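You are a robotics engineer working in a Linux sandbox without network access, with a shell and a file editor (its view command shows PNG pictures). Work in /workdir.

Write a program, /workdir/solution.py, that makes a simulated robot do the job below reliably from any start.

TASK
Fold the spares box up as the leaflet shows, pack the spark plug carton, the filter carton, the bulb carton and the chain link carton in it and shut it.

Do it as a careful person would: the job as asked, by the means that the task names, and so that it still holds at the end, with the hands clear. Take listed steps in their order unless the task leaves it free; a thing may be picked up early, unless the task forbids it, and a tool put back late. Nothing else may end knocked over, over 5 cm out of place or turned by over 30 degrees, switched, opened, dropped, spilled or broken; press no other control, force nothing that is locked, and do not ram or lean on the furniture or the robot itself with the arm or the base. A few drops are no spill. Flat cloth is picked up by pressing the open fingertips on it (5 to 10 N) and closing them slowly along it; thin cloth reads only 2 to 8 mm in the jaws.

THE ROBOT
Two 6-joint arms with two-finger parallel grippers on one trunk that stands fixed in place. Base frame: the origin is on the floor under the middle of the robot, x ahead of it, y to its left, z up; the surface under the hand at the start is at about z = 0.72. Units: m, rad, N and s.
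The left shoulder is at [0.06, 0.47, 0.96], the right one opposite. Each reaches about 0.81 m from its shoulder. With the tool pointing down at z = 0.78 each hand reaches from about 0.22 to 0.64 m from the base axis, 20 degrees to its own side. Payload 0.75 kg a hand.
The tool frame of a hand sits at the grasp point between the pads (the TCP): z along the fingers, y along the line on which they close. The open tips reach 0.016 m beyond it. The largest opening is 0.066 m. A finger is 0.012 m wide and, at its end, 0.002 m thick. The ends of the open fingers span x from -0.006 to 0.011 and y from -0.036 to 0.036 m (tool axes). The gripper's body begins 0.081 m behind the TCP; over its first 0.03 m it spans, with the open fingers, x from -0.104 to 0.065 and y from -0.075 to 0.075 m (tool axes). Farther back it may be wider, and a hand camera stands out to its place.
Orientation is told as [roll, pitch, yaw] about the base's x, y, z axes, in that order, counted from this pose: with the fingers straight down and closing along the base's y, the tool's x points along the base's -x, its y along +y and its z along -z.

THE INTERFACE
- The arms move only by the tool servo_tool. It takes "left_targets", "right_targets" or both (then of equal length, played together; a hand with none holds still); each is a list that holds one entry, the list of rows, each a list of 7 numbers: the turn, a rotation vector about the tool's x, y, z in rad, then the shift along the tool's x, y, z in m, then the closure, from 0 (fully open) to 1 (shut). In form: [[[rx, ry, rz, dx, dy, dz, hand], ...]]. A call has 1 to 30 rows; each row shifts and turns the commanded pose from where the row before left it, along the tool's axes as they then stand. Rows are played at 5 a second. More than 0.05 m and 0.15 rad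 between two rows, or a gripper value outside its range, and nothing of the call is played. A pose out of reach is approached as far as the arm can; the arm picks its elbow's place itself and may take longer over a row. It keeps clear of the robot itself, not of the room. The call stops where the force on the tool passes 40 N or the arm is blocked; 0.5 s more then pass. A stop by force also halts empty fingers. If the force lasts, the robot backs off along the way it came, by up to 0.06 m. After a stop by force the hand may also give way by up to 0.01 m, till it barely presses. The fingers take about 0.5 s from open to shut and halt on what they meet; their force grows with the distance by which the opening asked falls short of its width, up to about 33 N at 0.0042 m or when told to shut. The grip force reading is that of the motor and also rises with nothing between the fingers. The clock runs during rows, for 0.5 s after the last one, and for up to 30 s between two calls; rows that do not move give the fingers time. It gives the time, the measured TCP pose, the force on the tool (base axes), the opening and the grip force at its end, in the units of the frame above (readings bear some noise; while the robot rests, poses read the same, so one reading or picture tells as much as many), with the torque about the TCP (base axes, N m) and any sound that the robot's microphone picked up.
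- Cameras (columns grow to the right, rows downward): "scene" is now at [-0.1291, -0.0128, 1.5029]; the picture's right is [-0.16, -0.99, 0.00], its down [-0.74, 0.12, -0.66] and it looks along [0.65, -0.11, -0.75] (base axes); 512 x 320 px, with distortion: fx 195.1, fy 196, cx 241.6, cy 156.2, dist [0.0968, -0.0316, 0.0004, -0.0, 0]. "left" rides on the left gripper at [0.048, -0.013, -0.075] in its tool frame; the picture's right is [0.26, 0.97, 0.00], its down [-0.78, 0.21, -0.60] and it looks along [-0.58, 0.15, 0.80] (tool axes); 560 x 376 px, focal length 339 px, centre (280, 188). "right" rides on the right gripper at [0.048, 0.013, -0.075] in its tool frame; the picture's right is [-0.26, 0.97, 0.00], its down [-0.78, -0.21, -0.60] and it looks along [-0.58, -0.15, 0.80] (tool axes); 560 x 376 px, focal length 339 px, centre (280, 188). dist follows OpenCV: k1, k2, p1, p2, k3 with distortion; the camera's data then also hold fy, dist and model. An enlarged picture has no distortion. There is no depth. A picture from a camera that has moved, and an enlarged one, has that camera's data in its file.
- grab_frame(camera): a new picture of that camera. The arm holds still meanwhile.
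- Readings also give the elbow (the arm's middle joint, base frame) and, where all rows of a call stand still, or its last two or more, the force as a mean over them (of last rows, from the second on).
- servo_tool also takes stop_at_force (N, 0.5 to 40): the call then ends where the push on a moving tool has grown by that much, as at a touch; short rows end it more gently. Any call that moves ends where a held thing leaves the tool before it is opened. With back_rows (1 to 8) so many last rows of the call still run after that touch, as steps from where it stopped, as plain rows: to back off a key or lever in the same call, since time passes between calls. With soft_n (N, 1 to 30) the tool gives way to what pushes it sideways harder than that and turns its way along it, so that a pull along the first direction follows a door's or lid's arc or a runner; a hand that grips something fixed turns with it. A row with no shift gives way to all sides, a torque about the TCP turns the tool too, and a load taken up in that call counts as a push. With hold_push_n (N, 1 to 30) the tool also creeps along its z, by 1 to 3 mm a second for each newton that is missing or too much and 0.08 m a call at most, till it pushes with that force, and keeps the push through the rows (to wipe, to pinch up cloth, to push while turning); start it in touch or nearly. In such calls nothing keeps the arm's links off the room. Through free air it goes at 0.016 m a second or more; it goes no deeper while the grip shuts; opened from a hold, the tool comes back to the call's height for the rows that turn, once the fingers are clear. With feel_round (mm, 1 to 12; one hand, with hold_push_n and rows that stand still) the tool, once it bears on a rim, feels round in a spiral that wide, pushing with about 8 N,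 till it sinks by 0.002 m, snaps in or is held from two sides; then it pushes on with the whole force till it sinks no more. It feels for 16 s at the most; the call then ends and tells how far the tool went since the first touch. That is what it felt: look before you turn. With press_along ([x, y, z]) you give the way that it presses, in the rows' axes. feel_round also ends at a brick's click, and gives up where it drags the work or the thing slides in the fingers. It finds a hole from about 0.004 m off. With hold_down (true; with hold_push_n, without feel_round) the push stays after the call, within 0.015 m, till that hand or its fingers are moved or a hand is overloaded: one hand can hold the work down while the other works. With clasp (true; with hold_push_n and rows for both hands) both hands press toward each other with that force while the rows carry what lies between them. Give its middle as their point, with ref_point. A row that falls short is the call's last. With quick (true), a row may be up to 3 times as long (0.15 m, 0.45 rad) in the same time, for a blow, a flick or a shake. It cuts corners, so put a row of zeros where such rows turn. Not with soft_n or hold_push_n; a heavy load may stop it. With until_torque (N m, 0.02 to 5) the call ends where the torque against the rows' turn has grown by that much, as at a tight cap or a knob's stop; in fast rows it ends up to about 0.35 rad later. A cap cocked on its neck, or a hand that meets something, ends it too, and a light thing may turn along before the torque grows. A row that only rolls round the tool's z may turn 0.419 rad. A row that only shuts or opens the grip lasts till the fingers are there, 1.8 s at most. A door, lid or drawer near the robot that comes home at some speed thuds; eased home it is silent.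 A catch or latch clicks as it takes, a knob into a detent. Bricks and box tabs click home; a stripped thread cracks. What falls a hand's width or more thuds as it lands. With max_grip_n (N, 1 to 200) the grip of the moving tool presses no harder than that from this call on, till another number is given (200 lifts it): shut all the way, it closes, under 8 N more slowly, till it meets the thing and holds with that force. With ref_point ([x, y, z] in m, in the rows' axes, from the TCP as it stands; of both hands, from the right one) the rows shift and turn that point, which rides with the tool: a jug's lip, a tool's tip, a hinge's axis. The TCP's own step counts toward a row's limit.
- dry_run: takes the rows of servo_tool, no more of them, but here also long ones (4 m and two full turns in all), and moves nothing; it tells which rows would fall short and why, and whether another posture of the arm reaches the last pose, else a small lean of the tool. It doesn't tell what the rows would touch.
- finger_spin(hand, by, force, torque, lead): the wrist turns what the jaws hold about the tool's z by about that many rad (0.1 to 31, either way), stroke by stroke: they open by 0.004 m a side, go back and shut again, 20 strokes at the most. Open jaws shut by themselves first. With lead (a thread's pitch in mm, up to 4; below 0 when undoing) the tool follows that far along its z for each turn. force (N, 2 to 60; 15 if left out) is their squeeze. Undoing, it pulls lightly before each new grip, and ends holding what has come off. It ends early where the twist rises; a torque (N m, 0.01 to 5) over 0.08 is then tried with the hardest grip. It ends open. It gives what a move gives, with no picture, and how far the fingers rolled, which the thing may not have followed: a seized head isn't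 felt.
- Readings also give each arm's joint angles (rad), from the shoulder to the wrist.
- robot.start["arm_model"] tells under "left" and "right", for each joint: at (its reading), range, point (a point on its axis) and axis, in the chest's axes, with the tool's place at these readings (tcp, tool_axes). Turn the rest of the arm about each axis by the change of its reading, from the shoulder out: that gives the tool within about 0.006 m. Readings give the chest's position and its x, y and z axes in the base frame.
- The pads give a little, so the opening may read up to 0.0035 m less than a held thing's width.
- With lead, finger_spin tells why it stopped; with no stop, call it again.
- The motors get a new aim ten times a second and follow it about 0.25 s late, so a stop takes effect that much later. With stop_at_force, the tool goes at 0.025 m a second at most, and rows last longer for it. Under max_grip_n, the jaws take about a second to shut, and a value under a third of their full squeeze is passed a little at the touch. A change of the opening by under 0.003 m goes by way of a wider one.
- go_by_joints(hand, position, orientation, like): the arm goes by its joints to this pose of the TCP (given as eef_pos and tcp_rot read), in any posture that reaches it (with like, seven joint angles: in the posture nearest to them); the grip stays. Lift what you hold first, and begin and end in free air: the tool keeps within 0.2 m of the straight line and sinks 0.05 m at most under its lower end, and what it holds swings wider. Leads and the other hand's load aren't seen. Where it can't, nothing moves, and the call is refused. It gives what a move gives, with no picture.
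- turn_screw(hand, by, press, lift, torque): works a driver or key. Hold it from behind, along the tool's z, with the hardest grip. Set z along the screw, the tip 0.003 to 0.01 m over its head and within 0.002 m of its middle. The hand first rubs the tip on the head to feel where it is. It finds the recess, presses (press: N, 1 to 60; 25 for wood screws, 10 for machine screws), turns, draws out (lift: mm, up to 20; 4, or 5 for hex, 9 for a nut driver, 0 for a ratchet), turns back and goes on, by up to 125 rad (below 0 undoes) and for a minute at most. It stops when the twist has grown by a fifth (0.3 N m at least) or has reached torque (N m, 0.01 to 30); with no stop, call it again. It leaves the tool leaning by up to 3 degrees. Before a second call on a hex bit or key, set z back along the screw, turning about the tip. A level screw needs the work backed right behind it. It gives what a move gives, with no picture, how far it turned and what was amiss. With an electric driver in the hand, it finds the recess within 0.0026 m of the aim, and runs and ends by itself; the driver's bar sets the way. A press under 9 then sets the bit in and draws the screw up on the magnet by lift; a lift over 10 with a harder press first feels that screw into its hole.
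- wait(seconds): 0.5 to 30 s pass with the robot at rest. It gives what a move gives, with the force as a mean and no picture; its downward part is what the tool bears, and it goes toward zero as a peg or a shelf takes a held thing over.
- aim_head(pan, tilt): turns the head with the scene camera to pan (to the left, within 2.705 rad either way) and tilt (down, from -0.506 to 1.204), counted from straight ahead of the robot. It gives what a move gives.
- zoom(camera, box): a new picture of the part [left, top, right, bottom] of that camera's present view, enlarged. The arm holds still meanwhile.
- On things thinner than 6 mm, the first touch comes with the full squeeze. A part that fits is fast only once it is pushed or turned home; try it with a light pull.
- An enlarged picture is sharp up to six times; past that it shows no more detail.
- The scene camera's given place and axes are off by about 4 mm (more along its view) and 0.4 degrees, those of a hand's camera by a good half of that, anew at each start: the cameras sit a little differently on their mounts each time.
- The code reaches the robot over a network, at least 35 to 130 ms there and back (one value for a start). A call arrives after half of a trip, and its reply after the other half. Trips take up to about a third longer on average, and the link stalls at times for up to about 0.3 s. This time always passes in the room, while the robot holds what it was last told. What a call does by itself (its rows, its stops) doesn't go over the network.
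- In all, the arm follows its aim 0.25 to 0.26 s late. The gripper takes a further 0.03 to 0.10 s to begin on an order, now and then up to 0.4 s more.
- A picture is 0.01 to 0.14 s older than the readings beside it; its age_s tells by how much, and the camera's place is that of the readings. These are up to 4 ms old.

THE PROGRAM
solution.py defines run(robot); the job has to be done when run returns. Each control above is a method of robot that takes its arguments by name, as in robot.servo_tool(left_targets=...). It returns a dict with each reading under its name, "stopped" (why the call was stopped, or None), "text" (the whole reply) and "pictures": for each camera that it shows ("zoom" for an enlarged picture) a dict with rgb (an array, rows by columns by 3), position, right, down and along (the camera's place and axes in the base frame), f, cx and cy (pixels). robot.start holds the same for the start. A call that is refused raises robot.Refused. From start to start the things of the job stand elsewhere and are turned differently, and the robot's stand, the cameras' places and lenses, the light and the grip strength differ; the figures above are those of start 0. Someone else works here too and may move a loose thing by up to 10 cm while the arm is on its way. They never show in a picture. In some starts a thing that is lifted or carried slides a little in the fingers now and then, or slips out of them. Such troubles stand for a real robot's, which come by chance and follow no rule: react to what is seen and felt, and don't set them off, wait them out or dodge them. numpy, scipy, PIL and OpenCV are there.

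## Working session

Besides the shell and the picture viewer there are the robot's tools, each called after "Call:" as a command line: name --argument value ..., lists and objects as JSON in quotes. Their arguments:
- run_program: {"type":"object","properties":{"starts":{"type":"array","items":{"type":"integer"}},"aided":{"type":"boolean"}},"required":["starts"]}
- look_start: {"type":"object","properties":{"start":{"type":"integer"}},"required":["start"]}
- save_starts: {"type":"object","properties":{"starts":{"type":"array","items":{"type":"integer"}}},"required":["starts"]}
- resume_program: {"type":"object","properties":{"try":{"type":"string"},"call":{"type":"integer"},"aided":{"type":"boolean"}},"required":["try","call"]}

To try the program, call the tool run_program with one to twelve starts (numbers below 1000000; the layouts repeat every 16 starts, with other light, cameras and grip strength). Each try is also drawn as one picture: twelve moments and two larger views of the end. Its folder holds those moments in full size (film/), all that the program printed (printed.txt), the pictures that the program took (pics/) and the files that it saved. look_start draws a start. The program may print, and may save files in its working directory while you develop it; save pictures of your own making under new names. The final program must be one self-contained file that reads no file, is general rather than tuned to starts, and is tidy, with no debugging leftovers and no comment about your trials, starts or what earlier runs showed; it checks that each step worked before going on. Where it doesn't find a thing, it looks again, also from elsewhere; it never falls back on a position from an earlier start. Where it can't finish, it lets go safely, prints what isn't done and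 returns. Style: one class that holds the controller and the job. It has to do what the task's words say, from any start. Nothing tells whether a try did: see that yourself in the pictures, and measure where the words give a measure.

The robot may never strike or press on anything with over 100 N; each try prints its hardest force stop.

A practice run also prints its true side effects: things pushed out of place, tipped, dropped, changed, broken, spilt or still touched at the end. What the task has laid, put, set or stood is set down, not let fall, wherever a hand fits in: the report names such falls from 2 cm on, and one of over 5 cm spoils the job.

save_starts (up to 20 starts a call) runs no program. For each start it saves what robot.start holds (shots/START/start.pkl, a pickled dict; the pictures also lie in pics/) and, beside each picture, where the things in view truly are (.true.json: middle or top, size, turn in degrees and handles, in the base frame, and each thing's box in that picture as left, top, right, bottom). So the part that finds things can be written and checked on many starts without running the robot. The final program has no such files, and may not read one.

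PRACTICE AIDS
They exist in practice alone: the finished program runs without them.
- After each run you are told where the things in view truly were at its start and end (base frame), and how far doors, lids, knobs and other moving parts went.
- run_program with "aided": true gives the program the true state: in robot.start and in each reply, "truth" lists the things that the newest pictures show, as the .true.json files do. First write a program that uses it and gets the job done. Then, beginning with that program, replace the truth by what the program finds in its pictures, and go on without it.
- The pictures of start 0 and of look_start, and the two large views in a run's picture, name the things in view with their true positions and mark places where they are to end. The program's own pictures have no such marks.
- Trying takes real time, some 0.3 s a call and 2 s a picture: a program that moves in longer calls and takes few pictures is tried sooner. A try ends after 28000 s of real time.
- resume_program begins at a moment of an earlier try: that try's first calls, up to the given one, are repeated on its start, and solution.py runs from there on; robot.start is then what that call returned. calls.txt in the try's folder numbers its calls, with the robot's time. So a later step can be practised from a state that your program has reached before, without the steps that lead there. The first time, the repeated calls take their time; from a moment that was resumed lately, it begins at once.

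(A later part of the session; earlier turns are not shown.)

```bash
cd /workdir && cat src/c_vision.py src/d_plan.py
```

```text
    # ---- Seeing ----

    def view(self, camera, picture):
        axes = np.stack([picture['right'], picture['down'], picture['along']], 1)
        place = pose(1000 * np.array(picture['position']), Rotation.from_matrix(axes).as_matrix())
        if camera != 'scene':
            place = np.linalg.inv(self.read_tcp(camera)) @ place
        return View(camera, np.asarray(picture['rgb'], np.float32), picture['f'],
                    np.array([picture['cx'], picture['cy']]) - 0.5,
                    {arm: self.read_joints(arm) for arm in ARMS}, place)

    def hand_view(self, arm):
        return self.view(arm, self.robot.grab_frame(camera=arm)['pictures'][arm])

    def scene_view(self, point, width):
        """An enlarged scene picture round a point, about `width` mm across."""
        scene, size = self.scene, np.array(self.scene['rgb'].shape[1::-1])
        ray = np.asarray(point) / 1000 - scene['position']
        flat = np.array([ray @ scene['right'], ray @ scene['down']]) / (ray @ scene['along'])
        flat *= 1 + scene['dist'][0] * (flat @ flat) + scene['dist'][1] * (flat @ flat) ** 2
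        half = size / 2 * min(1.0, width * scene['f'] / (1000 * (ray @ scene['along']) * size[0]))
        middle = np.clip(flat * [scene['f'], scene['fy']] + [scene['cx'], scene['cy']], half, size - half)
        box = np.r_[middle - half, middle + half].tolist()
        return self.view('scene', self.robot.zoom(camera='scene', box=box)['pictures']['zoom'])

    def top_view(self, view, low, high, height, cell):
        """The picture laid on a level plane; rows run along x and columns along y."""
        x, y = np.meshgrid(np.arange(low[0], high[0], cell), np.arange(low[1], high[1], cell), indexing='ij')
        points = np.stack([x, y, np.full_like(x, BENCH_Z + height)], -1)
        return sample(view.rgb, project(view, camera_pose(view, self.estimate), points))

    def match_blank(self, view, middle, reach, yaws):
        """Best match of the flat blank's outline near a place: its score and x, y, yaw."""
        cell, radius = 3.0, 104
        low = np.asarray(middle) - reach - radius * cell
        top = cv2.GaussianBlur(self.top_view(view, low, 2 * np.asarray(middle) - low, CARD, cell), (3, 3), 0.7)
        gx, gy = (np.nan_to_num(np.gradient(np.log(top + 20), axis=k)) for k in (0, 1))
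        energy = (gx * gx + gy * gy).sum(2) + 0.01
        field = np.dstack([(gx * gx - gy * gy).sum(2) / energy, (2 * gx * gy).sum(2) / energy])
        field = cv2.GaussianBlur(field.astype(np.float32), (0, 0), 0.8)
        cut = MARK_BEYOND < 0
        best = (-1.0, None)
        for yaw in yaws:
            cells = np.round(MARK_POINT[cut] @ about([0, 0, 1], yaw).T / cell).astype(int) + radius
            twice = 2 * (bearing(MARK_NORMAL[cut].T) + yaw)
            template = np.zeros((2 * radius + 1, 2 * radius + 1, 2), np.float32)
            template[cells[:, 0], cells[:, 1]] = np.stack([cos(twice), sin(twice)], 1)
            scores = cv2.matchTemplate(field, template, cv2.TM_CCORR) / cut.sum()
            if scores.max() > best[0]:
                best = scores.max(), np.r_[low + cell * (np.array(np.unravel_index(scores.argmax(), scores.shape))
                                                         + radius), yaw]
        return best

    def seen_marks(self, view, estimate):
        """The edge marks that a view should show: their numbers, blank places, pixels and pixel normals."""
        frames, camera = panel_frames(estimate), camera_pose(view, estimate)
        eyes = np.einsum('nji,nj->ni', frames[:, :3, :3], camera[:3, 3] - frames[:, :3, 3])
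        facing = np.sign(eyes[:, 2] - CARD / 2)
        bent = np.einsum('ni,ni->n', frames[MARK_OWNER, :3, 2], frames[MARK_BEYOND, :3, 2]) < 0.8
        numbers = np.flatnonzero((MARK_BEYOND < 0) | bent)
        owners = MARK_OWNER[numbers]
        local = MARK_POINT[numbers] + np.outer(facing[owners], [0, 0, CARD / 2])
        points = on_panels(frames, owners, local)
        rays = unit(eyes[owners] - local)
        seen = (np.abs(rays[:, 2]) > 0.1) | ((rays * MARK_NORMAL[numbers]).sum(1) > 0)
        for k, panel in enumerate(PANELS.values()):
            there = (points - frames[k, :3, 3]) @ frames[k, :3, :3]
            behind = np.flatnonzero(seen & (facing[k] * (there[:, 2] - CARD / 2) < 0) & (MARK_BEYOND[numbers] != k))
            ray = eyes[k] - there[behind]
            seen[behind] = ~within(panel.outline, there[behind] + ray * (CARD / 2 - there[behind, 2:]) / ray[:, 2:])
        pixels = project(view, camera, points)
        seen &= ((pixels > 4) & (pixels < np.array(view.rgb.shape[1::-1]) - 5)).all(1)
        numbers, owners, local, pixels = numbers[seen], owners[seen], local[seen], pixels[seen]
        along, out = (project(view, camera, on_panels(frames, owners, local + way)) - pixels
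                      for way in (np.cross(MARK_NORMAL[numbers], [0, 0, 1]), MARK_NORMAL[numbers]))
        normals = unit(along[:, ::-1] * [1, -1] + 1e-9)
        return numbers, local, pixels, normals * np.sign((normals * out).sum(1))[:, None]

    def find_edges(self, view, estimate, reach):
        """Look for an edge up to `reach` pixels either side of each mark."""
        numbers, local, pixels, normals = self.seen_marks(view, estimate)
        if not len(numbers):
            return numbers, local, pixels, normals
        offsets = np.arange(-reach - 1.5, reach + 1.6, 0.5)
        profile = np.log(sample(view.rgb, pixels[:, None] + offsets[:, None] * normals[:, None]) + 60)
        change = profile[:, 2:] - profile[:, :-2]
        inside = np.isfinite(change).all((1, 2))
        change = np.nan_to_num(change)
        away = (change[..., 0] < 0) | (change[..., 2] > 2 * change[..., 0])
        strength = np.linalg.norm(change, axis=2) * away
        rows, peak = np.arange(len(numbers)), 1 + strength[:, 1:-1].argmax(1)
        before, top, after = (strength[rows, peak + k] for k in (-1, 0, 1))
        shift = offsets[peak + 1] + np.clip((before - after) / np.minimum(4 * (before - 2 * top + after), -1e-6), -0.5, 0.5)
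        good = inside & (top > 0.06)
        return numbers[good], local[good], (pixels + shift[:, None] * normals)[good], normals[good]

    @staticmethod
    def misfit(views, edges, estimate):
        frames = panel_frames(estimate)
        return np.concatenate([
            ((project(view, camera_pose(view, estimate), on_panels(frames, MARK_OWNER[numbers], local)) - pixels)
             * normals).sum(1) for view, (numbers, local, pixels, normals) in zip(views, edges)])

    def adjust(self, views, edges, estimate, prior, spread, scale):
        """Robust least squares on the entries of the estimate that have a spread."""
        free = np.flatnonzero(spread)
        estimate = estimate.copy()
        for _ in range(2):
            misfit = self.misfit(views, edges, estimate)
            slopes = np.stack([(self.misfit(views, edges, estimate + np.eye(ESTIMATE_SIZE)[k] * spread[k] * 1e-3)
                                - misfit) / 1e-3 for k in free], 1)
            off, step = (estimate - prior)[free] / spread[free], np.zeros(len(free))
            for _ in range(6):
                weighted = slopes.T * (0.4 / max(scale, 1) ** 2 / (1 + ((misfit + slopes @ step) / scale) ** 2))
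                step = -np.linalg.solve(weighted @ slopes + np.eye(len(free)), weighted @ misfit + off)
            estimate[free] += step * spread[free]
        return estimate

    def fit(self, views, prior, spread, reaches=(8, 5, 3, 2)):
        estimate = prior
        for reach in reaches:
            edges = [self.find_edges(view, estimate, reach) for view in views]
            estimate = self.adjust(views, edges, estimate, prior, spread, reach / 4)
        return estimate, edges

    def blank_edges(self, view):
        """The flat blank's edges in a view whose camera may be far from where it is thought to be."""
        guess, spread = self.estimate.copy(), np.zeros(ESTIMATE_SIZE)
        guess[PLACE] = self.match_blank(view, guess[:2], 36, guess[2] + np.arange(-8, 8.1, 1))[1]
        spread[MOUNT[view.camera]] = [0.05] * 3 + [10] * 3
        return self.fit([view], guess, spread, (12, 8, 5, 3, 2))[1][0]

    def find_blank(self):
        """Find the flat blank with the scene camera, which turns to look round if need be."""
        for pan in (-0.12, -0.45, 0.2):
            self.reply = self.robot.aim_head(pan=pan, tilt=0.82)
            self.scene = self.robot.grab_frame(camera='scene')['pictures']['scene']
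            middle = turn_z(pan) @ [410, -130, BENCH_Z]
            score, place = self.match_blank(self.scene_view(middle, 900), middle[:2], 230, np.arange(0, 360, 2.0))
            if score > 0.2:
                self.estimate = np.r_[place, self.estimate[3:]]
                return
        raise Trouble('the flat box is not to be seen')

    def calibrate(self, views):
        """Work out joint offsets, camera mounts and colour casts from views of the flat blank; False if they disagree."""
        prior, spread = np.zeros(ESTIMATE_SIZE), np.zeros(ESTIMATE_SIZE)
        prior[PLACE], spread[PLACE] = self.estimate[PLACE], [30, 30, 5]
        spread[MOUNT['scene']] = [0.007] * 3 + [4, 4, 8]
        for arm in ARMS:
            spread[OFFSETS[arm]] = [0.005, 0.005, 0.007, 0.03, 0.03, 0.04]
            spread[MOUNT[arm]] = [0.004] * 3 + [2.2] * 3
        estimate, edges = prior, [self.blank_edges(view) for view in views]
        for scale in (20, 4, 1, 0.5):
            estimate = self.adjust(views, edges, estimate, prior, spread, scale)
        for reach in (5, 3):
            edges = [self.find_edges(view, estimate, reach) for view in views]
            estimate = self.adjust(views, edges, estimate, prior, spread, reach / 5)
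        misfits = [np.median(np.abs(np.r_[self.misfit([view], [found], estimate), 9])) for view, found in zip(views, edges)]
        if np.percentile(misfits, 75) > 1.2:
            return False
        self.estimate = estimate
        for camera in MOUNT:
            card = np.vstack([view.rgb[self.silhouette(view, estimate) > 0] for view in views if view.camera == camera])
            card = card[card[:, 0] > np.maximum(1.15 * card[:, 2], 0.6 * card[:, 0].max())]
            card = card[card[:, 0] <= max(250, np.percentile(card[:, 0], 5))]
            self.balance[camera] = CARD_COLOUR / np.median(card / card[:, :1], 0)
        return True

    @staticmethod
    def edge_fields(view):
        """For each pixel, finely and coarsely: cos and sin of twice its edge's angle, and its contrast; zero on the robot."""
        rgb = cv2.GaussianBlur(view.rgb, (0, 0), 0.7)
        gy, gx = np.gradient(np.log(rgb + 30), axis=(0, 1))
        energy = (gx * gx + gy * gy).sum(2)
        total = energy + max(0.0025, 8 * np.median(energy))
        robot = (rgb[..., 0] < 0.42 * np.percentile(rgb[..., 0], 90)) & (rgb[..., 0] < 1.25 * rgb[..., 2] + 4)
        clear = 1 - cv2.dilate(cv2.erode(robot.astype(np.float32), np.ones((4, 4))), np.ones((10, 10)))
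        field = np.dstack([(gx * gx - gy * gy).sum(2), (2 * gx * gy).sum(2), energy - 0.3 * total])
        return [cv2.GaussianBlur((field * (clear / total)[..., None]).astype(np.float32), (0, 0), blur) for blur in (1, 3)]

    def agreement(self, view, field, estimate, step=1):
        """A function that tells how well the box, folded as estimated, fits a view at each of some places."""
        numbers = self.seen_marks(view, estimate)[0][::step]
        frame, camera = box_frame(estimate), camera_pose(view, estimate)
        points, ends = (on_panels(panel_frames(estimate), MARK_OWNER[numbers],
                                  MARK_POINT[numbers] + np.cross(MARK_NORMAL[numbers], [0, 0, k])) for k in (0, 1))
        x, y = (project(view, camera, ends) - project(view, camera, points)).T * seen_from(camera, points)[:, 2] / view.f
        length = np.hypot(x, y) + 1e-6
        weights = np.stack([y * y - x * x, -2 * x * y, length ** 2], 1) / (length * (1 + (MARK_BEYOND[numbers] >= 0)))[:, None]

        def at(places):
            if not len(points):
                return np.zeros(len(places))
            pixels = project(view, camera, carry(standing(places), seen_from(frame, points)))
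            return step * (np.nan_to_num(sample(field, pixels)) * weights).sum((1, 2))

        return at

    def scorer(self, sights, estimate, coarse=False):
        """A function that tells how well the box fits some views, each with its edge fields, at each of some places."""
        fits = [self.agreement(view, fields[coarse], estimate, 4 if coarse else 1) for view, fields in sights]
        return lambda places: sum(fit(places) for fit in fits)

    def located(self, sights, estimate, reach=0):
        """The estimate with the box at the place, near by or within some reach, that fits best."""
        if reach:
            spans = np.array([reach, reach, 27])
            place, _ = search(self.scorer(sights, estimate, True), estimate[PLACE], spans, spans // [5, 5, 3], 1)
            estimate = np.r_[place, estimate[3:]]
        return np.r_[search(self.scorer(sights, estimate), estimate[PLACE], [5, 5, 3], 4, 2)[0], estimate[3:]]

    @staticmethod
    def silhouette(view, estimate):
        mask, camera = np.zeros(view.rgb.shape[:2], np.uint8), camera_pose(view, estimate)
        for frame, panel in zip(panel_frames(estimate), PANELS.values()):
            cv2.fillPoly(mask, [np.int32(8 * project(view, camera, carry(frame, panel.outline)))], 1, shift=3)
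        return mask

    def card_likeness(self, view, estimate):
        """For each pixel, from -1 to 1, how much more common its colour is on the box than round it."""
        red, green, blue = np.moveaxis(np.log(cv2.GaussianBlur(view.rgb, (0, 0), 1.5) + 4), 2, 0)
        bins = np.ravel_multi_index(np.int32([(red - 2.5) * 7, (red - green) * 40, (green - blue) * 25]), (24, 24, 24), 'clip')
        on_box = self.silhouette(view, estimate) > 0
        on, off = (gaussian_filter(np.bincount(bins[part], minlength=24 ** 3).reshape(24, 24, 24) / (part.sum() + 1), 0.6).ravel()
                   for part in (on_box, ~on_box))
        return np.float32((on - off) / (on + off + 1e-4))[bins]

    def measure(self, views, other, doubtful):
        """Find the box's place and folds, starting from the estimate or another. Doubtful folds may have any angle."""
        sights, guesses = [(view, self.edge_fields(view)) for view in views], np.unique([self.estimate, other], axis=0)
        fixed = SHUT_FRONT if self.front_is_shut() and 'front' not in doubtful else {}
        groups = [group for group in FOLD_GROUPS if group[0] not in fixed
                  and (group[0] in doubtful or guesses[:, HINGE[group[0]]].any())]

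        def fit(estimate, coarse=False):
            return self.scorer(sights, estimate, coarse)(estimate[None, PLACE])[0]

        def score(estimate, coarse=False):
            covered = sum(card.ravel() @ self.silhouette(view, estimate).ravel() for view, card in zip(views, cards))
< truncated lines 241-251 >
...iews]
        for group in groups:
            if group[0] in doubtful:
                starts = [best] + refolded(best, group, np.arange(-240, 240, 4 * len(group)), True)[:5]
                best = self.located(sights, max((refolded(start, group, np.arange(-4, 5, 2))[0] for start in starts), key=score))
        for steps in (np.arange(-12, 13, 3), np.arange(-2, 3)):
            for group in groups:
                best = refolded(best, group, steps)[0]
            best = self.located(sights, best)
        self.estimate = best
        if self.front_is_shut():
            self.estimate = folded(best, SHUT_FRONT)
        return fit(best)

    def box_view(self, focus=None):
        """A scene picture of the box, shifted toward a point in its frame."""
        points = self.box_points()
        middle = (points.min(0) + points.max(0)) / 2
        return self.scene_view(carry(box_frame(self.estimate), middle if focus is None else (middle + focus) / 2), 520)

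    def seek_box(self):
        """Search a wide scene picture for the box, turned any way."""
        view = self.scene_view(carry(box_frame(self.estimate), [0, 40, 0]), 950)
        sights = [(view, self.edge_fields(view))]
        guesses = [self.located(sights, self.estimate + yaw * np.eye(ESTIMATE_SIZE)[2], 200) for yaw in range(-180, 180, 45)]
        self.estimate = max(guesses, key=lambda guess: self.scorer(sights, guess)(guess[None, PLACE])[0])

    def box_stays(self):
        """Whether the scene camera still shows the box where it was."""
        view = self.box_view()
        sights = [(view, self.edge_fields(view))]
        places = np.array([self.estimate[PLACE], self.located(sights, self.estimate, 110)[PLACE]])
        here, there = self.scorer(sights, self.estimate)(places)
        return np.linalg.norm(places[1] - places[0]) < 6 or there < max(1.5 * here, 100)

    def find_rectangle(self, view, image, frame, size, guess, spans):
        """Where a rectangle that stands in `frame` on the bench is brightest against its surroundings."""
        rings = np.array([[*(np.array(size) / 2 + out) * side, 0] for out in (-24, -12, -3, 3, 12, 24)
                          for t in np.linspace(-1, 1, 15) for side in ((t, 1), (t, -1), (1, t), (-1, t))])
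        weights, camera = np.repeat([2.0, -2], len(rings) // 2) / len(rings), camera_pose(view, self.estimate)

        def contrast(places):
            return np.nan_to_num(sample(image, project(view, camera, carry(standing(places) @ frame, rings)))) @ weights

        return search(contrast, np.array(guess), spans, 11)

    def find_room(self):
        """Find the bench, the leaflet on it, and where the pale table that is level with it begins."""
        view = self.scene_view([520, -30, BENCH_Z + 40], 1500)
        rgb = cv2.GaussianBlur(view.rgb, (0, 0), 0.8) + 8
        warmth = np.clip(np.log(rgb[..., 0] / rgb[..., 2]), 0.1, 0.5)
        light = rgb[..., 2] / np.percentile(rgb[..., 2], 97)
        place, _ = self.find_rectangle(view, warmth, np.eye(4), BENCH, [460, -80, 45], [200, 200, 25])
        self.bench = standing(place)
        length, depth, height = LEAFLET
        face = pose([0, depth / 4, height / 2], about([1, 0, 0], bearing([-depth / 2, height])))
        place, _ = self.find_rectangle(view, np.clip(light, 0.4, 0.85) - warmth, face, (length, np.hypot(depth / 2, height)),
                                              [*carry(self.bench, [280, -90, 0])[:2], place[2]], [140, 140, 20])
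        self.leaflet = standing(place)
        along = np.arange(-60, -BENCH[0] / 2, -5)
        strip = carry(self.bench, grid(along, np.arange(-330, -229, 20), [0])).reshape(len(along), -1, 3)
        red = np.nan_to_num(np.median(sample(rgb[..., 0], project(view, camera_pose(view, self.estimate), strip)), 1))
        self.table_from = along[np.argmax(red < 0.75 * np.median(red[:20]))] + 10

    def carton_outline(self, view, name, area, size):
        """Pixels on the hull of a carton's colour within an area; None if there is too little of it."""
        rgb = np.float32(cv2.GaussianBlur(view.rgb, (0, 0), 0.7) * self.balance[view.camera] / 255)
        hue, saturation, value = cv2.split(cv2.cvtColor(rgb, cv2.COLOR_RGB2HSV))
        camera, (low, high) = camera_pose(view, self.estimate), CARTONS[name][1]
        palest = np.full(hue.shape, 0.2)
        if low < 60 < high:  # yellow must be told from the card, which is paler or browner
            box = project(view, camera, carry(box_frame(self.estimate), 1.1 * self.box_points()))
            cv2.fillConvexPoly(palest, cv2.convexHull(box.astype(np.int32)), 0.42)
            palest = np.maximum(palest, (64 - hue) / 40)
        rays = np.dstack([(np.dstack(np.indices(hue.shape)[::-1]) - view.centre) / view.f, np.ones_like(hue)])
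        depth = (BENCH_Z + 22 - camera[2, 3]) / np.minimum(rays @ camera[2, :3], -0.05)
        there = (np.abs(seen_from(area, carry(camera, depth[..., None] * rays))[..., :2]) < np.array(size) / 2).all(2)
        mask = ((hue - low) % 360 < high - low) & (saturation > palest) & (saturation * value > 0.15) & there
        patch = largest_patch(cv2.morphologyEx(mask.astype(np.uint8), cv2.MORPH_CLOSE, np.ones((9, 9))))
        if ((depth[patch] / view.f) ** 2).sum() > 200:
            return cv2.convexHull(np.argwhere(patch)[:, ::-1].copy())[:, 0]

    def fit_carton(self, name, views, area, size, bases=(0,)):
        """The carton, on one of its sides and at one of some heights, that best explains its outlines in views."""
        ways = np.stack([cos(np.arange(0, 360, 10)), sin(np.arange(0, 360, 10))])
        seen = [(view, camera_pose(view, self.estimate), outline) for view in views
                for outline in [self.carton_outline(view, name, area, size)] if outline is not None]
        if not seen:
            return None

        def match(stance, base, places):
            points, total = carry(standing(places), corners(stance) + [0, 0, base]), 0
            for view, camera, outline in seen:
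                over = (outline @ ways).max(0) + 0.3 - (project(view, camera, points) @ ways).max(1)
                over *= seen_from(camera, points[0, 0])[2] / view.f
                total -= np.where(over > 0, over, np.log1p(np.abs(over))).mean(1) / len(seen)
            return total

        view, camera, outline = seen[0]
        ray = camera[:3, :3] @ [*((outline.min(0) + outline.max(0)) / 2 - view.centre) / view.f, 1]
        fits = []
        for order, doubt in (((0, 1, 2), 0), ((0, 2, 1), 0.35), ((1, 2, 0), 0.5)):
            for base in bases:
                stance = np.array(CARTONS[name][0], float)[list(order)]
                guess = np.r_[(camera[:3, 3] + ray * (BENCH_Z + base + stance[2] / 2 - camera[2, 3]) / ray[2])[:2], 0]
                place, score = search(partial(match, stance, base), guess, [18, 18, 90], 6, 4)
                fits.append((score - doubt - base / 20, Carton(standing(place) @ shifted(0, 0, base), stance)))
        return max(fits, key=lambda fit: fit[0])[1]

    # ---- Finding room ----

    def clearance(self, points, without=()):
        """Least distance of points from the leaflet and the cartons that lie about."""
        x, y, z = np.moveaxis(seen_from(self.leaflet, points), -1, 0)
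        length, depth, height = LEAFLET * [0.5, 0.5, 1]
        gaps = [np.maximum(np.abs(x) - length, (np.abs(y) * height + (z - height) * depth) / np.hypot(depth, height))]
        for name, carton in self.cartons.items():
            if name not in without:
                gaps.append(block_gap(seen_from(carton.frame, points), carton.size * [-0.5, -0.5, -1],
                                      carton.size * [0.5, 0.5, 1]))
        return np.min(gaps, 0).min(-1)

    def footing(self, points):
        """How far points lie, at the least, inside the edge of the bench and of the table beside it."""
        u, v, _ = np.moveaxis(seen_from(self.bench, points), -1, 0)
        bench = np.minimum(BENCH[0] / 2 - np.abs(u), BENCH[1] / 2 - np.abs(v))
        return np.maximum(bench, np.minimum(u - self.table_from, BENCH[1] / 2 - v)).min(-1)

    def ease(self, arm, goals, frames, without=()):
        """How much room an arm has left for goals carried by each frame, as they are and flipped."""
        result = []
        for flip in (0, 1):
            turned = placed(np.eye(4), goals, flip)
            q = solve_arm(arm, frames[:, None] @ np.array([goal.pose for goal in turned]))
            q[..., 5] = np.unwrap(q[..., 5])
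            room = 100 * np.minimum(q - EASY[0], EASY[1] - q).min((1, 2))
            cloud = np.vstack([hand_cloud(goal) for goal in turned])
            cloud = cloud[np.unique(np.round(cloud / 16), axis=0, return_index=True)[1]] if len(frames) > 50 else cloud
            for part in np.array_split(np.flatnonzero(room > -10), 1 + (room > -10).sum() // 300):
                points = carry(frames[part], cloud)
                room[part] = np.min([room[part], body_gap(points) - 26, self.clearance(points, without) - 3], 0)
            result.append(room)
        return np.stack(result, 1)

    def ease_of(self, strokes, places):
        """How much room there is for some strokes with the box at each of some places."""
        return np.min([self.ease(arm, goals, standing(places), self.inside()).max(1) for arm, goals in by_arm(strokes).items()], 0)

    def box_points(self):
        """Points along the edges of the box as it is folded now, in its own frame."""
        points = on_panels(panel_frames(self.estimate), MARK_OWNER[::5], MARK_POINT[::5])
        return seen_from(box_frame(self.estimate), points)

    def space(self, places):
        """How far the box would be from other things at each of some places."""
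        points = carry(standing(places), self.box_points())
        return np.minimum(self.clearance(points, self.inside()), body_gap(points))

    def inside(self):
        """The names of the cartons that lie in the box."""
        return [name for name, carton in self.cartons.items()
                if (np.abs(seen_from(box_frame(self.estimate), carton.frame[:3, 3])[:2]) < (80, 62)).all()]

    def room_for(self, task, places):
        """How much room there is for the best way to do a task, with the box at each of some places."""
        room = self.footing(carry(standing(places), FLOOR_RESTS + task.rests)) + 10
        if task.lifts_lid:
            room = np.minimum(room, body_gap(carry(standing(places), OVER_LID)) - 20)
        firm = room > 0
        if firm.any():
            room[firm] = np.minimum(room[firm], np.max([self.ease_of(way, places[firm]) for way in task.ways], 0))
        return room

    def stations(self, stages, turns, margin):
        """Places for the box, best first, where as much as can be of the coming stages of tasks can be done."""
        here = self.estimate[PLACE]
        places = grid(np.arange(290, 620, 18), np.arange(-500, 0, 18), here[2] + turns)
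        places = places[self.footing(carry(standing(places), FLOOR_RESTS)) > 0]
        places = places[self.space(places) > 3 * margin - 3]
        done, room, open_to = np.zeros(len(places)), np.full(len(places), 22.0), np.arange(len(places))
        for stage in stages:
            rooms = np.array([self.room_for(task, places[open_to]) for task in stage])
            done[open_to] += (rooms > margin).sum(0)
            room[open_to] = np.minimum(room[open_to], np.where(rooms > margin, rooms, 99).min(0))
            open_to = open_to[(rooms > margin).all(0)]
        off_bench = np.abs(seen_from(self.bench, standing(places)[:, :3, 3])[:, 1]) - 120
        merit = (12 * done + room - np.linalg.norm((places - here) / [50, 50, 25 if self.front_is_shut() else 18], axis=1)
                 - np.maximum(off_bench, 0) / (20 if self.front_is_shut() else 9) - np.maximum(340 - places[:, 0], 0) / 4)
        return places[done > 0][np.argsort(-merit[done > 0])]

    def holds(self):
        """The ways to take hold of the box as it is now: goals that come to it, the hold, and what the jaws read."""
        def by_wall(frame, angle, width):
            come = [astride(frame, arc(angle, 48) + (0, up), 0, 40) for up in (62, -6)] + [astride(frame, arc(angle, 22), 0, 40)]
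            return come, astride(frame, (0, 19), 0, 0), width

        ways = [by_wall(crease(('side', side)), self.angle(('side', side)), ONE_CARD)
                for side in (1, -1) if self.angle(('side', side)) > 55 and self.lid_slope() < 55]
        if self.front_is_shut():
            ways.append(by_wall(crease('front') @ pose([-3.5, 0, 0], np.eye(3)), 90, DOUBLE_WALL))
        for closing in () if ways else (0, 90):
            spot = partial(touch, axes=hand_axes(closing), opening=OPEN)
            ways.append(([spot(np.array([-30, -30, up])) for up in (110, 15, 2)], spot(np.array([-30, -30, 0]), press=12), None))
        return ways

    def haul(self, target):
        """Strokes that take the box to a place without brushing anything; None if there are none."""
        here, frame = self.estimate[PLACE], box_frame(self.estimate)
        share = np.linspace(0, 1, 8 + int(abs(target[2] - here[2]) / 8))[:, None]
        for bow in (0, 70, 140):
            path = here + share * (target - here) - bow * np.sin(np.pi * share) * self.bench[:3, 0]
            space, footing = self.space(path), self.footing(carry(standing(path), np.array(FLOOR_RESTS) / 2))
            if space.min() < min(space[0], space[-1], 14) - 2 or footing.min() < min(footing[0], 0):
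                continue
            shifts, ways = np.linalg.inv(frame) @ standing(path), []
            for come, hold, width in self.holds():
                lift = shifted(0, 0, min(5 + 10 * self.tries['haul'], 25) if width else 1)
                if width and self.lid_slope() < 5:  # a flat lid droops, and would catch on the bench's edge
                    lift = lift @ hinged('front', -6)
                lifted = [placed(shift @ lift, [hold])[0] for shift in shifts]
                ways.append([Stroke(come, 130), Stroke([hold], 50, rest=3, width=width), Stroke(lifted, 80, width=width, hauls=True),
                             Stroke(placed(shifts[-1], [hold, hold, come[-1]] + come[::-1]), 130)])
            for arm in ARMS[::-1]:
                ways = [[stroke._replace(arm=arm) for stroke in way] for way in ways]
                rooms = [self.ease_of(way, here[None])[0] for way in ways]
                if max(rooms) > 1:
                    return ways[np.argmax(np.minimum(rooms, 25))]

    def outlooks(self, arm, point, distance, leans=(0,)):
        """Goals within easy reach from which a hand's camera sees a point between the open fingers."""
        hands = [hand_axes(closing, toward, lean) for lean in leans for toward in range(0, 360, 60 if lean else 360)
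                 for closing in range(0, 360, 20)]
        goals = [Goal(pose(point - distance * axes @ SIGHT[arm], axes)) for axes in hands]
        return [goal for goal in goals if self.ease(arm, [goal], np.eye(4)[None])[0, 0] > 15]
```

```bash
cd /workdir && cat src/e_moves.py src/f_job.py
```

```text
    # ---- Hand work on the box, as strokes in the box's frame ----

    @staticmethod
    def pry_side(side, span, height):
        """Push a flat back ear's edge with one fingertip, set the other in the slit beside it, and roll it up with its side."""
        at = partial(astride, crease(('side', side), 86))
        caught = -43 / 34
        return [Stroke([at((57, 110), -7, span, 1), at((57, 14), -7, span, 1)], 150),
                Stroke([at((57, height), -7, span, 1), at((43, height - 0.2), -6.5, span, 1, 2)], 40),
                Stroke([at((36, height / 2 - 0.7), -2, span, 1, 5), at((35 - span, 0), -0.5, span, -1, 18)], 10, rest=1),
                Stroke([at((-7, 0), 0, 34, caught, 18)], 150, rest=3, width=(39.3, 52)),
                Stroke([at((-7, 0.4), 20, 34, caught, 16), at((-7, 1.4), 55, 34, caught, 10)], 50),
                Stroke([at((-7, 2.4), 53, 60, -1), at((-11, 30), 45, OPEN, -1), at((-11, 100), 0, OPEN, -1)])]

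    @staticmethod
    def bend_flap(name, angle, top, back):
        """Grip a side, a wing or the tuck by its free edge and fold it to `top`, from where it springs back."""
        frame, length = flap(name, back)
        angle, grip = (0, 40) if angle < 15 else (angle, max(angle, 50))

        def under(fold, opening, out=0, gap=0, up=0):
            return astride(frame, arc(fold, length) + arc(grip, out - BITE, CARD / 2 + gap) + (0, up), grip - 90, opening, 1)

        come = [under(angle, 38, 36, 8, 80), under(angle, 38, 36, 8), under(angle, 36, 12, 8), under(angle, 32, 2, 4)]
        shut = [under(fold, BITE * np.tan(np.radians(grip - fold)) + slack) for fold, slack in ((angle, 8), ((angle + grip) / 2, 3))]
        bend = [holding(name, 0, fold, press=5) for fold in np.linspace(grip + 8, top, 7)]
        unbend = [holding(name, 0, fold) for fold in np.linspace(top, sprung(top), 4)[1:]]
        return [Stroke(come), Stroke(shut + [holding(name, back, grip)], 45, rest=3, width=ONE_CARD),
                Stroke(bend, 60, hold=SETTING, width=ONE_CARD), Stroke(unbend + leaving(name, back, sprung(top)), 75)]

    @staticmethod
    def flatten_wing(name, back, press):
        """With one fingertip pinning the lid, lay a standing wing down with the other: it then rests leaning inward."""
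        at = partial(astride, flap(name, 0)[0])

        def pushing(fold, radius, force=press):
            reach = arc(fold, radius, CARD / 2) - (-46, 1.8)
            return at((-46, 1.4), bearing(reach), np.linalg.norm(reach), -1, force)

        come = [at(point, 6, OPEN, -1) for point in ((-36, 120), (-36, 10 + 127 * sin(back)), (-46, 4 + 127 * sin(back)), (-46, 2))]
        push = [pushing(100, 32), pushing(125, 32), pushing(150, 30), pushing(168, 28)]
        return [Stroke(come), Stroke([at((-46, 1.4), 6, OPEN, -1, press - 6)], rest=1),
                Stroke(push, 50, rest=2, hold=SETTING),
                Stroke([pushing(140, 28, 26), pushing(100, 28, 18), at((-46, 2), 15, OPEN, -1), holding(name, 0, 95, 40)]),
                Stroke([holding(name, 0, 95)] * 3 + leaving(name, back, 95))]

    @staticmethod
    def fold_ear(side, end):
        """With one fingertip pinning the floor, sweep an ear in with the other and pinch it there."""
        outward, inward, top = np.array([0.0, end, 0]), np.array([-side, 0.0, 0]), 146

        def along(fold):
            return sin(fold) * inward + cos(fold) * outward

        def at(fold, opening, height, press=0, tilt=4, lean=0):
            pin = [side * 86.6, end * 68.4, height] + 44 * along(top) - 1.5 * along(top - 90)
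            slant = -tilt * along(fold - 90) - lean * along(fold)
            return touch(pin, hand_axes(bearing(along(fold - 90)), bearing(slant), np.linalg.norm(slant)), opening, -1, press)

        sweep = ((60, 66, 4, 20), (80, 60, 4, 14), (100, 48, 5, 8), (120, 34, 5, 0), (136, 20, 4, 0), (top + 3, 4, 2, 0))
        return [Stroke([at(44, OPEN, 110, lean=20), at(44, OPEN, 14, lean=20)], 150),
                Stroke([at(44, OPEN, 3.5, lean=20), at(44, OPEN, 3.5, 24, lean=20)], 50),
                Stroke([at(fold, opening, 2 + lean / 14, 24, tilt, lean) for fold, opening, tilt, lean in sweep],
                       80, rest=1, hold=SETTING),
                Stroke([at(top - 8, 24, 2, 14), at(top - 20, 46, 2, 14), at(top - 36, OPEN, 2, 12),
                        at(top - 36, OPEN, 4), at(top - 36, OPEN, 110)])]

    @staticmethod
    def tip_tray(come, grip, width, wall, top, press):
        """Crease a wall by tipping the tray over it while it lies on the bench."""
        def tipped(angles, force):
            return [Goal(hinged(wall, -angle) @ grip.pose, 0, np.array([0, 0, -force, 0, 0, 0])) for angle in angles]

        angles = np.linspace(0, top, int(top / 10) + 2)
        return [Stroke(come, 150), Stroke([come[-1]._replace(opening=0)], rest=3, width=width),
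                Stroke(tipped(angles, press), 80, hold=SETTING), Stroke(tipped(angles[::-1], press / 2), 80),
                Stroke(come[-1:] + come[::-1], 150)]

    def crease_front(self, side, wall, ear):
        hinge, along = np.array([side * (86.6 + 28 * cos(wall)), 68.4, 0]), np.array([-side * sin(ear), cos(ear), 0])
        come = [touch(hinge + 38 * along + [0, 0, height], hand_axes(bearing(along) + 90), 40) for height in (110, 23)]
        return self.tip_tray(come, touch(hinge + [-38 * side, 0, 23], hand_axes(-90 * side), 0), ONE_CARD, 'front', 90, 5)

    def crease_back(self, top, press):
        come = [astride(crease('front'), (-3.5, height), 0, 40) for height in (110, 22)]
        return self.tip_tray(come, come[-1], DOUBLE_WALL, 'back', top, press)

    @staticmethod
    def pinch_front():
        """With a fingertip on the hanging inner wall, pinch it against the front wall till its tabs go home."""
        at = partial(astride, crease('front'))
        down = [at((-25, 22), 6, 37, -1, 5)] + [at((-26, 4), 10, 35, -1, 5)] * 2
        return [Stroke(down + [at((-7, 7), 10, 0, 0, 3)], 55, rest=4, width=(6, 24)),
                Stroke([at((-6, 7), 0, 0), at((-5, 6), 12, 0, 0, 5), at((-5, 6), 12, 0, 0, 5)] * 3, 55, rest=2),
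                Stroke([at((-6, 14), 0, 20), at((-20, 16), 0, OPEN), at((-20, 110), 0, OPEN)], 150)]

    def roll_front(self, front, curl):
        """Roll the inner wall over the ears and hand it from one fingertip to the other."""
        at, now = partial(astride, crease('front')), (front, curl / 2, curl / 2)

        def rolled(folds, opening, radius=14, shift=(0, 0), press=0):
            a, b, c = np.cumsum(folds)
            return at(arc(a, 48) + arc(b, 6.9) + arc(c, radius) + shift, c - 90, opening, 0, press)

        roll = [rolled(folds, 0, shift=(-press / 2, 0), press=press) for folds, press in
                (((70, 5, 5), 3), ((87, 10, 10), 6), ((89, 14, 13), 14), ((90, 28, 20), 14), ((90, 56, 10), 14))]
        push = [at((-28, 52), lean, opening, 1, 12) for lean, opening in ((66, 26), (52, 46), (15, 46), (-25, 44))]
        swap = ([at((-28, 52), lean, 12, 1, 12) for lean in (-25, -25, 15)]
                + [at((-34, 42), lean, opening, -1, 9) for lean, opening in ((30, 16), (24, 64))])
        down = [at((-29, 35), 12, 64, -1, 9)] + [at((-25, 24), 2, 64, -1, 7)] * 2
        return [Stroke([rolled(now, 44, 62, (0, 30)), rolled(now, 44, 54), rolled(now, 44)]),
                Stroke([rolled(now, 0)], rest=3, width=ONE_CARD),
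                *[Stroke(goals, 55) for goals in (roll, push, swap, down)], *self.pinch_front()]

    def push_front(self, spot, toward):
        """Push a creased inner wall over the ears. It is too limp to lever the front wall up, so the left hand pins the lid."""
        at = partial(astride, crease('front'), finger=1)
        pin = [touch(np.array([*spot, height]), hand_axes(toward - 90, toward, 30), OPEN, 0, press)
               for height, press in ((110, 0), (15, 0), (5, 0), (4, 22))]
        push = [at((1, 33), -55, 52), at((1, 33), -25, 40, press=6), at((1, 33), 0, 37, press=8)]
        return [Stroke(pin, rest=1, arm='left'), Stroke([at((115, height), -55, 52) for height in (100, 25)]),
                Stroke(push, 55), *self.pinch_front(), Stroke(pin[::-1], arm='left')]

    @staticmethod
    def press_down(y, press, hold=0):
        """Press with both fingertips on the top of the box."""
        come = [touch(np.array([0, y, height]), hand_axes(0), OPEN) for height in (120, 60, 52)]
        return [Stroke(come, 80), Stroke([touch(np.array([0, y, 50]), hand_axes(0), OPEN, 0, press)], rest=2, hold=hold),
                Stroke(come[::-1])]

    @staticmethod
    def raise_by_lid(slope):
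        """Goals that bring a fingertip under the straight lid and sweep it up."""
        return [astride(crease('back'), arc(angle, radius), -55, OPEN, -1) for angle, radius in
                ((slope - 4, 260), (slope - 7, 165), (slope, 165), (60, 160), (80, 150), (86, 125), (95, 92))]

    @staticmethod
    def raise_by_crease():
        """Goals that push a creased lid up just above its crease; pushed farther out, it would hook its wings on the ears."""
        return [astride(crease('back'), point, -50, opening, -1) for point, opening in
                (((150, 130), 40), ((110, 53), 40), ((31, 53), 40), ((10, 60), 44), ((-16, 63), 48))]

    @staticmethod
    def shut_lid(raising, tuck):
        """The right hand raises the lid against the left and straddles its crease; the left pinches the tuck in and presses."""
        front, back = partial(astride, crease('front')), partial(astride, crease('back'))
        slide = 8  # raising the lid pushes the box so far forward

        def on_lid(lid, point, lean, *rest):
            frame = shifted(0, -slide, 0) @ hinged('back', 89.5) @ hinged('lid', lid) @ crease('tuck')
            return astride(frame, point, lean - 89 - lid, *rest)

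        def pinching(lid, fold, lean, opening=None, clear=0):
            point = arc(fold, 26, CARD / 2)
            return on_lid(lid, point + (clear, 0), lean, opening or (point[1] + CARD / 2) / sin(lean + 91 - lid), -1)

        def pressing(lid, lean, opening, press=0):
            return on_lid(lid, (-26, -CARD / 2), lean, opening, 1, press)

        near = [pinching(lid, tuck, 22, 54, 6) for lid in (38, 53)]
        left = partial(Stroke, speed=60, rest=1, arm='left')
        return [left([front(point, -45, 0) for point in ((25, 110), (25, 25), (5, 25))], speed=100),
                Stroke(raising[:2]), Stroke(raising[2:], 70),
                Stroke([back((-5, 35), -45, OPEN, 1)], 60, retreat=raising[::-1]),
                left([front((30, 30), -45, 0), front((30, 155), -30, 0)] + near),
                left([pinching(57, 76, 22, 46, 1), pinching(60, 96, 22, 40), pinching(62, 118, 22)], retreat=near[::-1]),
                left([pinching(71, 118, 27), pinching(79, 115, 34)], retreat=near[::-1]),
                left([pressing(80.5, 20, 37), pressing(82, 0, 44), pressing(89.5, 0, 44, 4)], speed=35, hold=SETTING,
                     retreat=[pressing(55, 15, 44)]),
                Stroke([back((30, 60), -45, OPEN, 1), back((60, 150), -45, OPEN, 1)], 150),
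                left([pressing(85, 0, 44), pressing(55, 15, 44)])]

    # ---- The job ----

    def angle(self, name):
        return self.estimate[HINGE[name]]

    def front_is_shut(self):
        return self.angle('front') > 80 and self.angle('rim') + self.angle('inner') > 165

    def lid_slope(self):
        """The angle at which the lid's middle is seen from the foot of the back wall."""
        return bearing(arc(self.angle('back'), 48) + arc(self.angle('back') + self.angle('lid'), 110))

    def survey(self):
        """Find everything, and learn from the flat blank where the hands and cameras truly are."""
        for arm in ARMS:
            self.swing(arm, pose(HOME[arm], hand_axes(90)))
        for extra in range(4):
            self.find_blank()
            self.find_room()
            frame, views = box_frame(self.estimate), [self.box_view()]
            for arm, spot in (('left', [0, -70, 0]), ('right', [0, 30, 0])):
                goals = [goal for distance in (200, 280) for goal in self.outlooks(arm, carry(frame, spot), distance, (0, 25))
                         if goal.pose[2, 3] > BENCH_Z + 130]
                for goal in self.spread_out(arm, goals or self.outlooks(arm, carry(frame, spot), 380, (15, 30)), 5 + extra):
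                    self.travel(arm, goal)
                    views.append(self.hand_view(arm))
                self.go_home(arm)
            if self.box_stays() and self.calibrate(views + [self.box_view()]):
                self.find_room()
                return self.find_cartons()
        raise Trouble('the cameras do not agree on where the box is')

    def spread_out(self, arm, goals, count):
        """Some of the goals, with postures as unlike each other as can be."""
        if len(goals) <= count:
            return goals
        q = solve_arm(arm, np.array([goal.pose for goal in goals]))
        chosen = [q[:, 5].argmin()]
        while len(chosen) < count:
            chosen.append(np.linalg.norm((q[:, None] - q[chosen]) * [3, 2, 1, 1, 1.5, 0.6], axis=2).min(1).argmax())
        return [goals[k] for k in sorted(chosen, key=lambda k: q[k, 5])]

    def go_home(self, arm):
        self.travel(arm, Goal(pose(HOME[arm], hand_axes(90))))

    def glance(self, arm, point, distance, like):
        """A hand's picture of a point, from a posture near some joint angles: a list of one view, or of none."""
        goals = self.outlooks(arm, point, distance, (0, 15, 28))
        if not goals:
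            return []
        self.travel(arm, min(goals, key=lambda goal: np.linalg.norm(solve_arm(arm, goal.pose) - like)))
        return [self.hand_view(arm)]

    def seek_carton(self, name):
        """Look along the bench with the hands' cameras for a carton that the scene camera does not show."""
        for arm, spots in (('left', (150, 350, -50)), ('right', (-100, -300, 80))):
            for along in spots:
                views = self.glance(arm, carry(self.bench, [along, 60, 0]), 260, self.aim[arm])
                carton = self.fit_in_box(name, views) or self.fit_carton(name, views, self.bench, BENCH + 60)
                if carton:
                    break
            self.go_home(arm)
            if carton:
                return carton
        raise Trouble(f'the {name} carton is not to be seen')

    def fit_in_box(self, name, views):
        return self.fit_carton(name, views, box_frame(self.estimate), (170, 135), (CARD, CARD + 21))

    def find_cartons(self, box_views=()):
        """Find each carton, in the box or else on the bench."""
        views = [self.scene_view(carry(self.bench, [150, 60, 0]), 900)]
        for name in CARTONS:
            self.cartons[name] = (self.fit_in_box(name, box_views) or self.fit_carton(name, views, self.bench, BENCH + 60)
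                                  or self.seek_carton(name))

    def look(self, focus=(0, 0, 20), other=None, doubtful=()):
        """Measure the box with the scene camera and the right hand's; from elsewhere too if it is not seen well."""
        used = []

        def merit(goal):
            turned = np.abs(solve_arm('right', goal.pose) - self.aim['right']).max()
            unlike = min([np.linalg.norm((goal.pose - earlier)[:3, 3]) for earlier in used], default=0)
            return min(unit(goal.pose[:2, 3] - point[:2]) @ beyond, 0.4) - 0.15 * turned + unlike / 100

        for _ in range(5):
            point = carry(box_frame(self.estimate), focus)
            beyond = unit(point[:2] - 1000 * np.array(self.scene['position'][:2]))
            goals = self.outlooks('right', point, 280, (0, 12)) or self.outlooks('right', point, 330, (15, 30))
            goal = max(goals, key=merit, default=Goal(pose(HOME['right'], hand_axes(90))))
            self.travel('right', goal)
            used.append(goal.pose)
            views, guess = [self.box_view(focus), self.hand_view('right')], self.estimate
            if self.measure(views, guess if other is None else other, doubtful) < GOOD_FIT:
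                self.estimate = guess
                self.seek_box()
                doubtful = [name for name in FOLDS if name in doubtful or not (name in SHUT_FRONT and self.front_is_shut())]
            elif np.linalg.norm(carry(box_frame(self.estimate), focus) - point) < 60:
                return views
        raise Trouble('the box is not to be seen well')

    def perform(self, strokes):
        """Do strokes on the box. Returns whether all went as planned; if not, the hands have let go."""
        frame, flips = box_frame(self.estimate), {}
        if 'right' not in by_arm(strokes):
            self.go_home('right')
        for arm, goals in by_arm(strokes).items():
            flips[arm] = self.ease(arm, goals, frame[None], self.inside())[0].argmax()
            if not self.travel(arm, placed(frame, goals, flips[arm])[0]):
                self.rise(arm)
                return False
        if not self.box_stays():
            return False
        for stroke in strokes:
            arm, start = stroke.arm, self.tip(stroke.arm)
            good = self.go(arm, *placed(frame, stroke.goals, flips[arm]), speed=stroke.speed, rest=stroke.rest)
            if stroke.retreat and (not good or self.lag(arm)[2] > 10 or np.linalg.norm(self.lag(arm)) > 14):
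                self.go(arm, *placed(frame, stroke.retreat, flips[arm]), speed=80)
                good = False
            if not good or stroke.width and not stroke.width[0] < self.opening(arm) < stroke.width[1]:
                if stroke.hauls:
                    self.tries['haul'] += 1
                    there = self.tip(arm) @ np.linalg.inv(start) @ frame
                    self.estimate = np.r_[there[:2, 3], bearing(there[:, 0]), self.estimate[3:]]
                for arm in flips:
                    self.rise(arm)
                return False
            time.sleep(stroke.hold)
        return True

    def work(self, strokes, expected, focus=(0, 0, 20), doubtful=()):
        """Do strokes that should leave the box as expected, and see what they did."""
        before, inside = self.estimate, self.inside()
        self.estimate, other = (expected, before) if self.perform(strokes) else (self.estimate, expected)
        if 'left' in by_arm(strokes):
            self.go_home('left')
        self.look(focus, other, doubtful)
        shift = box_frame(self.estimate) @ np.linalg.inv(box_frame(before))
        for name in inside:
            self.cartons[name] = self.cartons[name]._replace(frame=shift @ self.cartons[name].frame)

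    def make_room(self, stages):
        """Move the box to where the next of the coming tasks can be done."""
        flat = max(self.angle(('side', side)) for side in (1, -1)) <= 55
        for margin in (7, 0):
            for target in self.stations(stages, np.zeros(1) if flat else np.arange(-180, 180, 9.0), margin)[:400]:
                strokes = self.haul(target)
                if strokes:
                    return self.work(strokes, np.r_[target, self.estimate[3:]])
        raise Trouble(f'there is no room to {stages[0][0].name}')

    def far_side_first(self):
        return sorted((1, -1), key=lambda side: -side * cos(self.estimate[2]))

    def side_tasks(self, side):
        name = ('side', side)
        angle, tries = self.angle(name), self.tries[name]
        if angle < 15:
            strokes = self.pry_side(side, (43, 43.5, 45)[tries % 3], (-1, 1, 0, 2, -2)[tries % 5])
            yield [Task('raise a side', [strokes], {name: 23}, (70 * side, 0, 10), [(140 * side, 86, 0)])]
        if angle < 75 - tries and max(self.angle((ear, side)) for ear in EARS) < 30:
            yield [Task('fold up a side', [self.bend_flap(name, max(angle, 20), 138, 0)], {name: 81}, (50 * side, 0, 20))]

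    def tray_tasks(self):
        angle, sides = self.angle, self.far_side_first()
        for side in sorted(sides, key=lambda side: angle(('side', side)) < 15):
            yield from self.side_tasks(side)
        yield [Task('fold in an ear', [self.fold_ear(side, end)], {(ear, side): 85}, (40 * side, 35 * end, 20), [(110 * side, 80 * end, 0)])
               for side in sides for ear, end in EARS.items() if angle((ear, side)) < 68]
        front, walls = angle('front'), {side: angle(('side', side)) if angle(('back ear', side)) > 30 else 78 for side in sides}
        if front < 30:
            ways = [self.crease_front(side, wall, max(angle(('back ear', side)), 68)) for side, wall in walls.items()
                    if wall >= min(70, max(walls.values()))]
            front = 46
            yield [Task('raise the front wall', ways, {'front': front}, (0, -70, 30), [(0, -170, 0)], True)]
        curl = angle('rim') + angle('inner')
        if curl < 25:
            yield [Task('fold the inner wall over', [self.roll_front(front, curl)], SHUT_FRONT, (0, -50, 30))]
        else:
            ways = [self.push_front((x, 200), toward) for x, toward in ((0, 90), (-30, 135), (-60, 180), (60, 20))]
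            yield [Task('push the inner wall over', ways, SHUT_FRONT, (0, -50, 30), [(x, 210, 0) for x in (-45, 45)])]

    def lid_tasks(self):
        angle, back = self.angle, self.lid_slope()
        presses = self.tries['press the tabs home']
        if self.front_is_shut() and self.clicks < 2 and presses < 3:
            yield [Task('press the tabs home', [self.press_down(-65, 26 + 6 * presses)], {}, (0, 0, 20))]
        if back < 5 and min(angle(name) for name in (('wing', 1), ('wing', -1), 'tuck')) < 15:
            back = 11
            strokes = self.crease_back(42 + 3 * self.tries['back'], 7)
            yield [Task('crease the back wall', [strokes], {'back': back}, (0, 110, 10), LID_RESTS)]
        for side in self.far_side_first():
            name, focus = ('wing', side), (40 * side, 160, 20)
            if angle(name) < 55:
                yield [Task('raise a wing', [self.bend_flap(name, angle(name), 122, back)], {name: 71}, focus, LID_RESTS)]
            if angle(name) < (90 if back < 28 else 84) - self.tries[name]:
                strokes = self.flatten_wing(name, back, min(29 + 2 * self.tries[name], 37))
                yield [Task('fold in a wing', [strokes], {name: 96}, focus, LID_RESTS)]
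        if angle('tuck') < 58:
            strokes = self.bend_flap('tuck', angle('tuck'), 114 + 3 * self.tries['tuck'], back)
            yield [Task('fold up the tuck', [strokes], {'tuck': 66}, (0, 200, 20), LID_RESTS)]
        if back < 28:
            yield [Task('raise the back wall', [self.crease_back(88, 5)], {'back': 37, 'lid': 3}, (0, 90, 50), LID_RESTS, True)]

    def folding_tasks(self):
        """What is left of the folding, as stages in the leaflet's order; within a stage the order is free."""
        return [stage for stage in [*([] if self.front_is_shut() else self.tray_tasks()), *self.lid_tasks()] if stage]

    @staticmethod
    def packing_tasks(names):
        """These stand for the packing when room is sought: the left hand must reach each carton's place."""
        return [Task(f'pack the {name} carton',
                     [[Stroke([touch(np.array([*CARTONS[name][2], 13]), hand_axes(0, -90, lean), 36)], arm='left')]
                      for lean in (15, 25)], {}, (0, 0, 20)) for name in names]

    def shutting_task(self):
        if self.angle('back') + self.angle('lid') > 155:
            ways = [self.press_down(-45, 4, SETTING)]
        else:
            raising = self.raise_by_crease() if self.angle('lid') > 25 else self.raise_by_lid(np.clip(self.lid_slope(), 36, 55))
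            ways = [self.shut_lid(raising, max(self.angle('tuck'), 58))]
        return Task('shut the lid', ways, {'back': 89, 'lid': 90, 'tuck': 89}, (0, 0, 50))

    def attempt(self, stages):
        """Do a task of the first stage if there is room for one here, else move the box."""
        here = self.estimate[None, PLACE]
        tasks = [task for task in stages[0] if self.room_for(task, here)[0] > -2]
        if not tasks:
            return self.make_room(stages)
        task = min(tasks, key=lambda task: self.room_for(task, here)[0])
        strokes = max(task.ways, key=lambda way: self.ease_of(way, here)[0])
        self.tries.update([task.name, *task.outcome])
        self.work(strokes, folded(self.estimate, task.outcome), task.focus, task.outcome)

    def fold_box(self):
        for _ in range(50):
            stages = self.folding_tasks()
            if not stages:
                return
            self.attempt(stages + [self.packing_tasks(CARTONS), [self.shutting_task()]])
        raise Trouble(f'could not {stages[0][0].name}')
```

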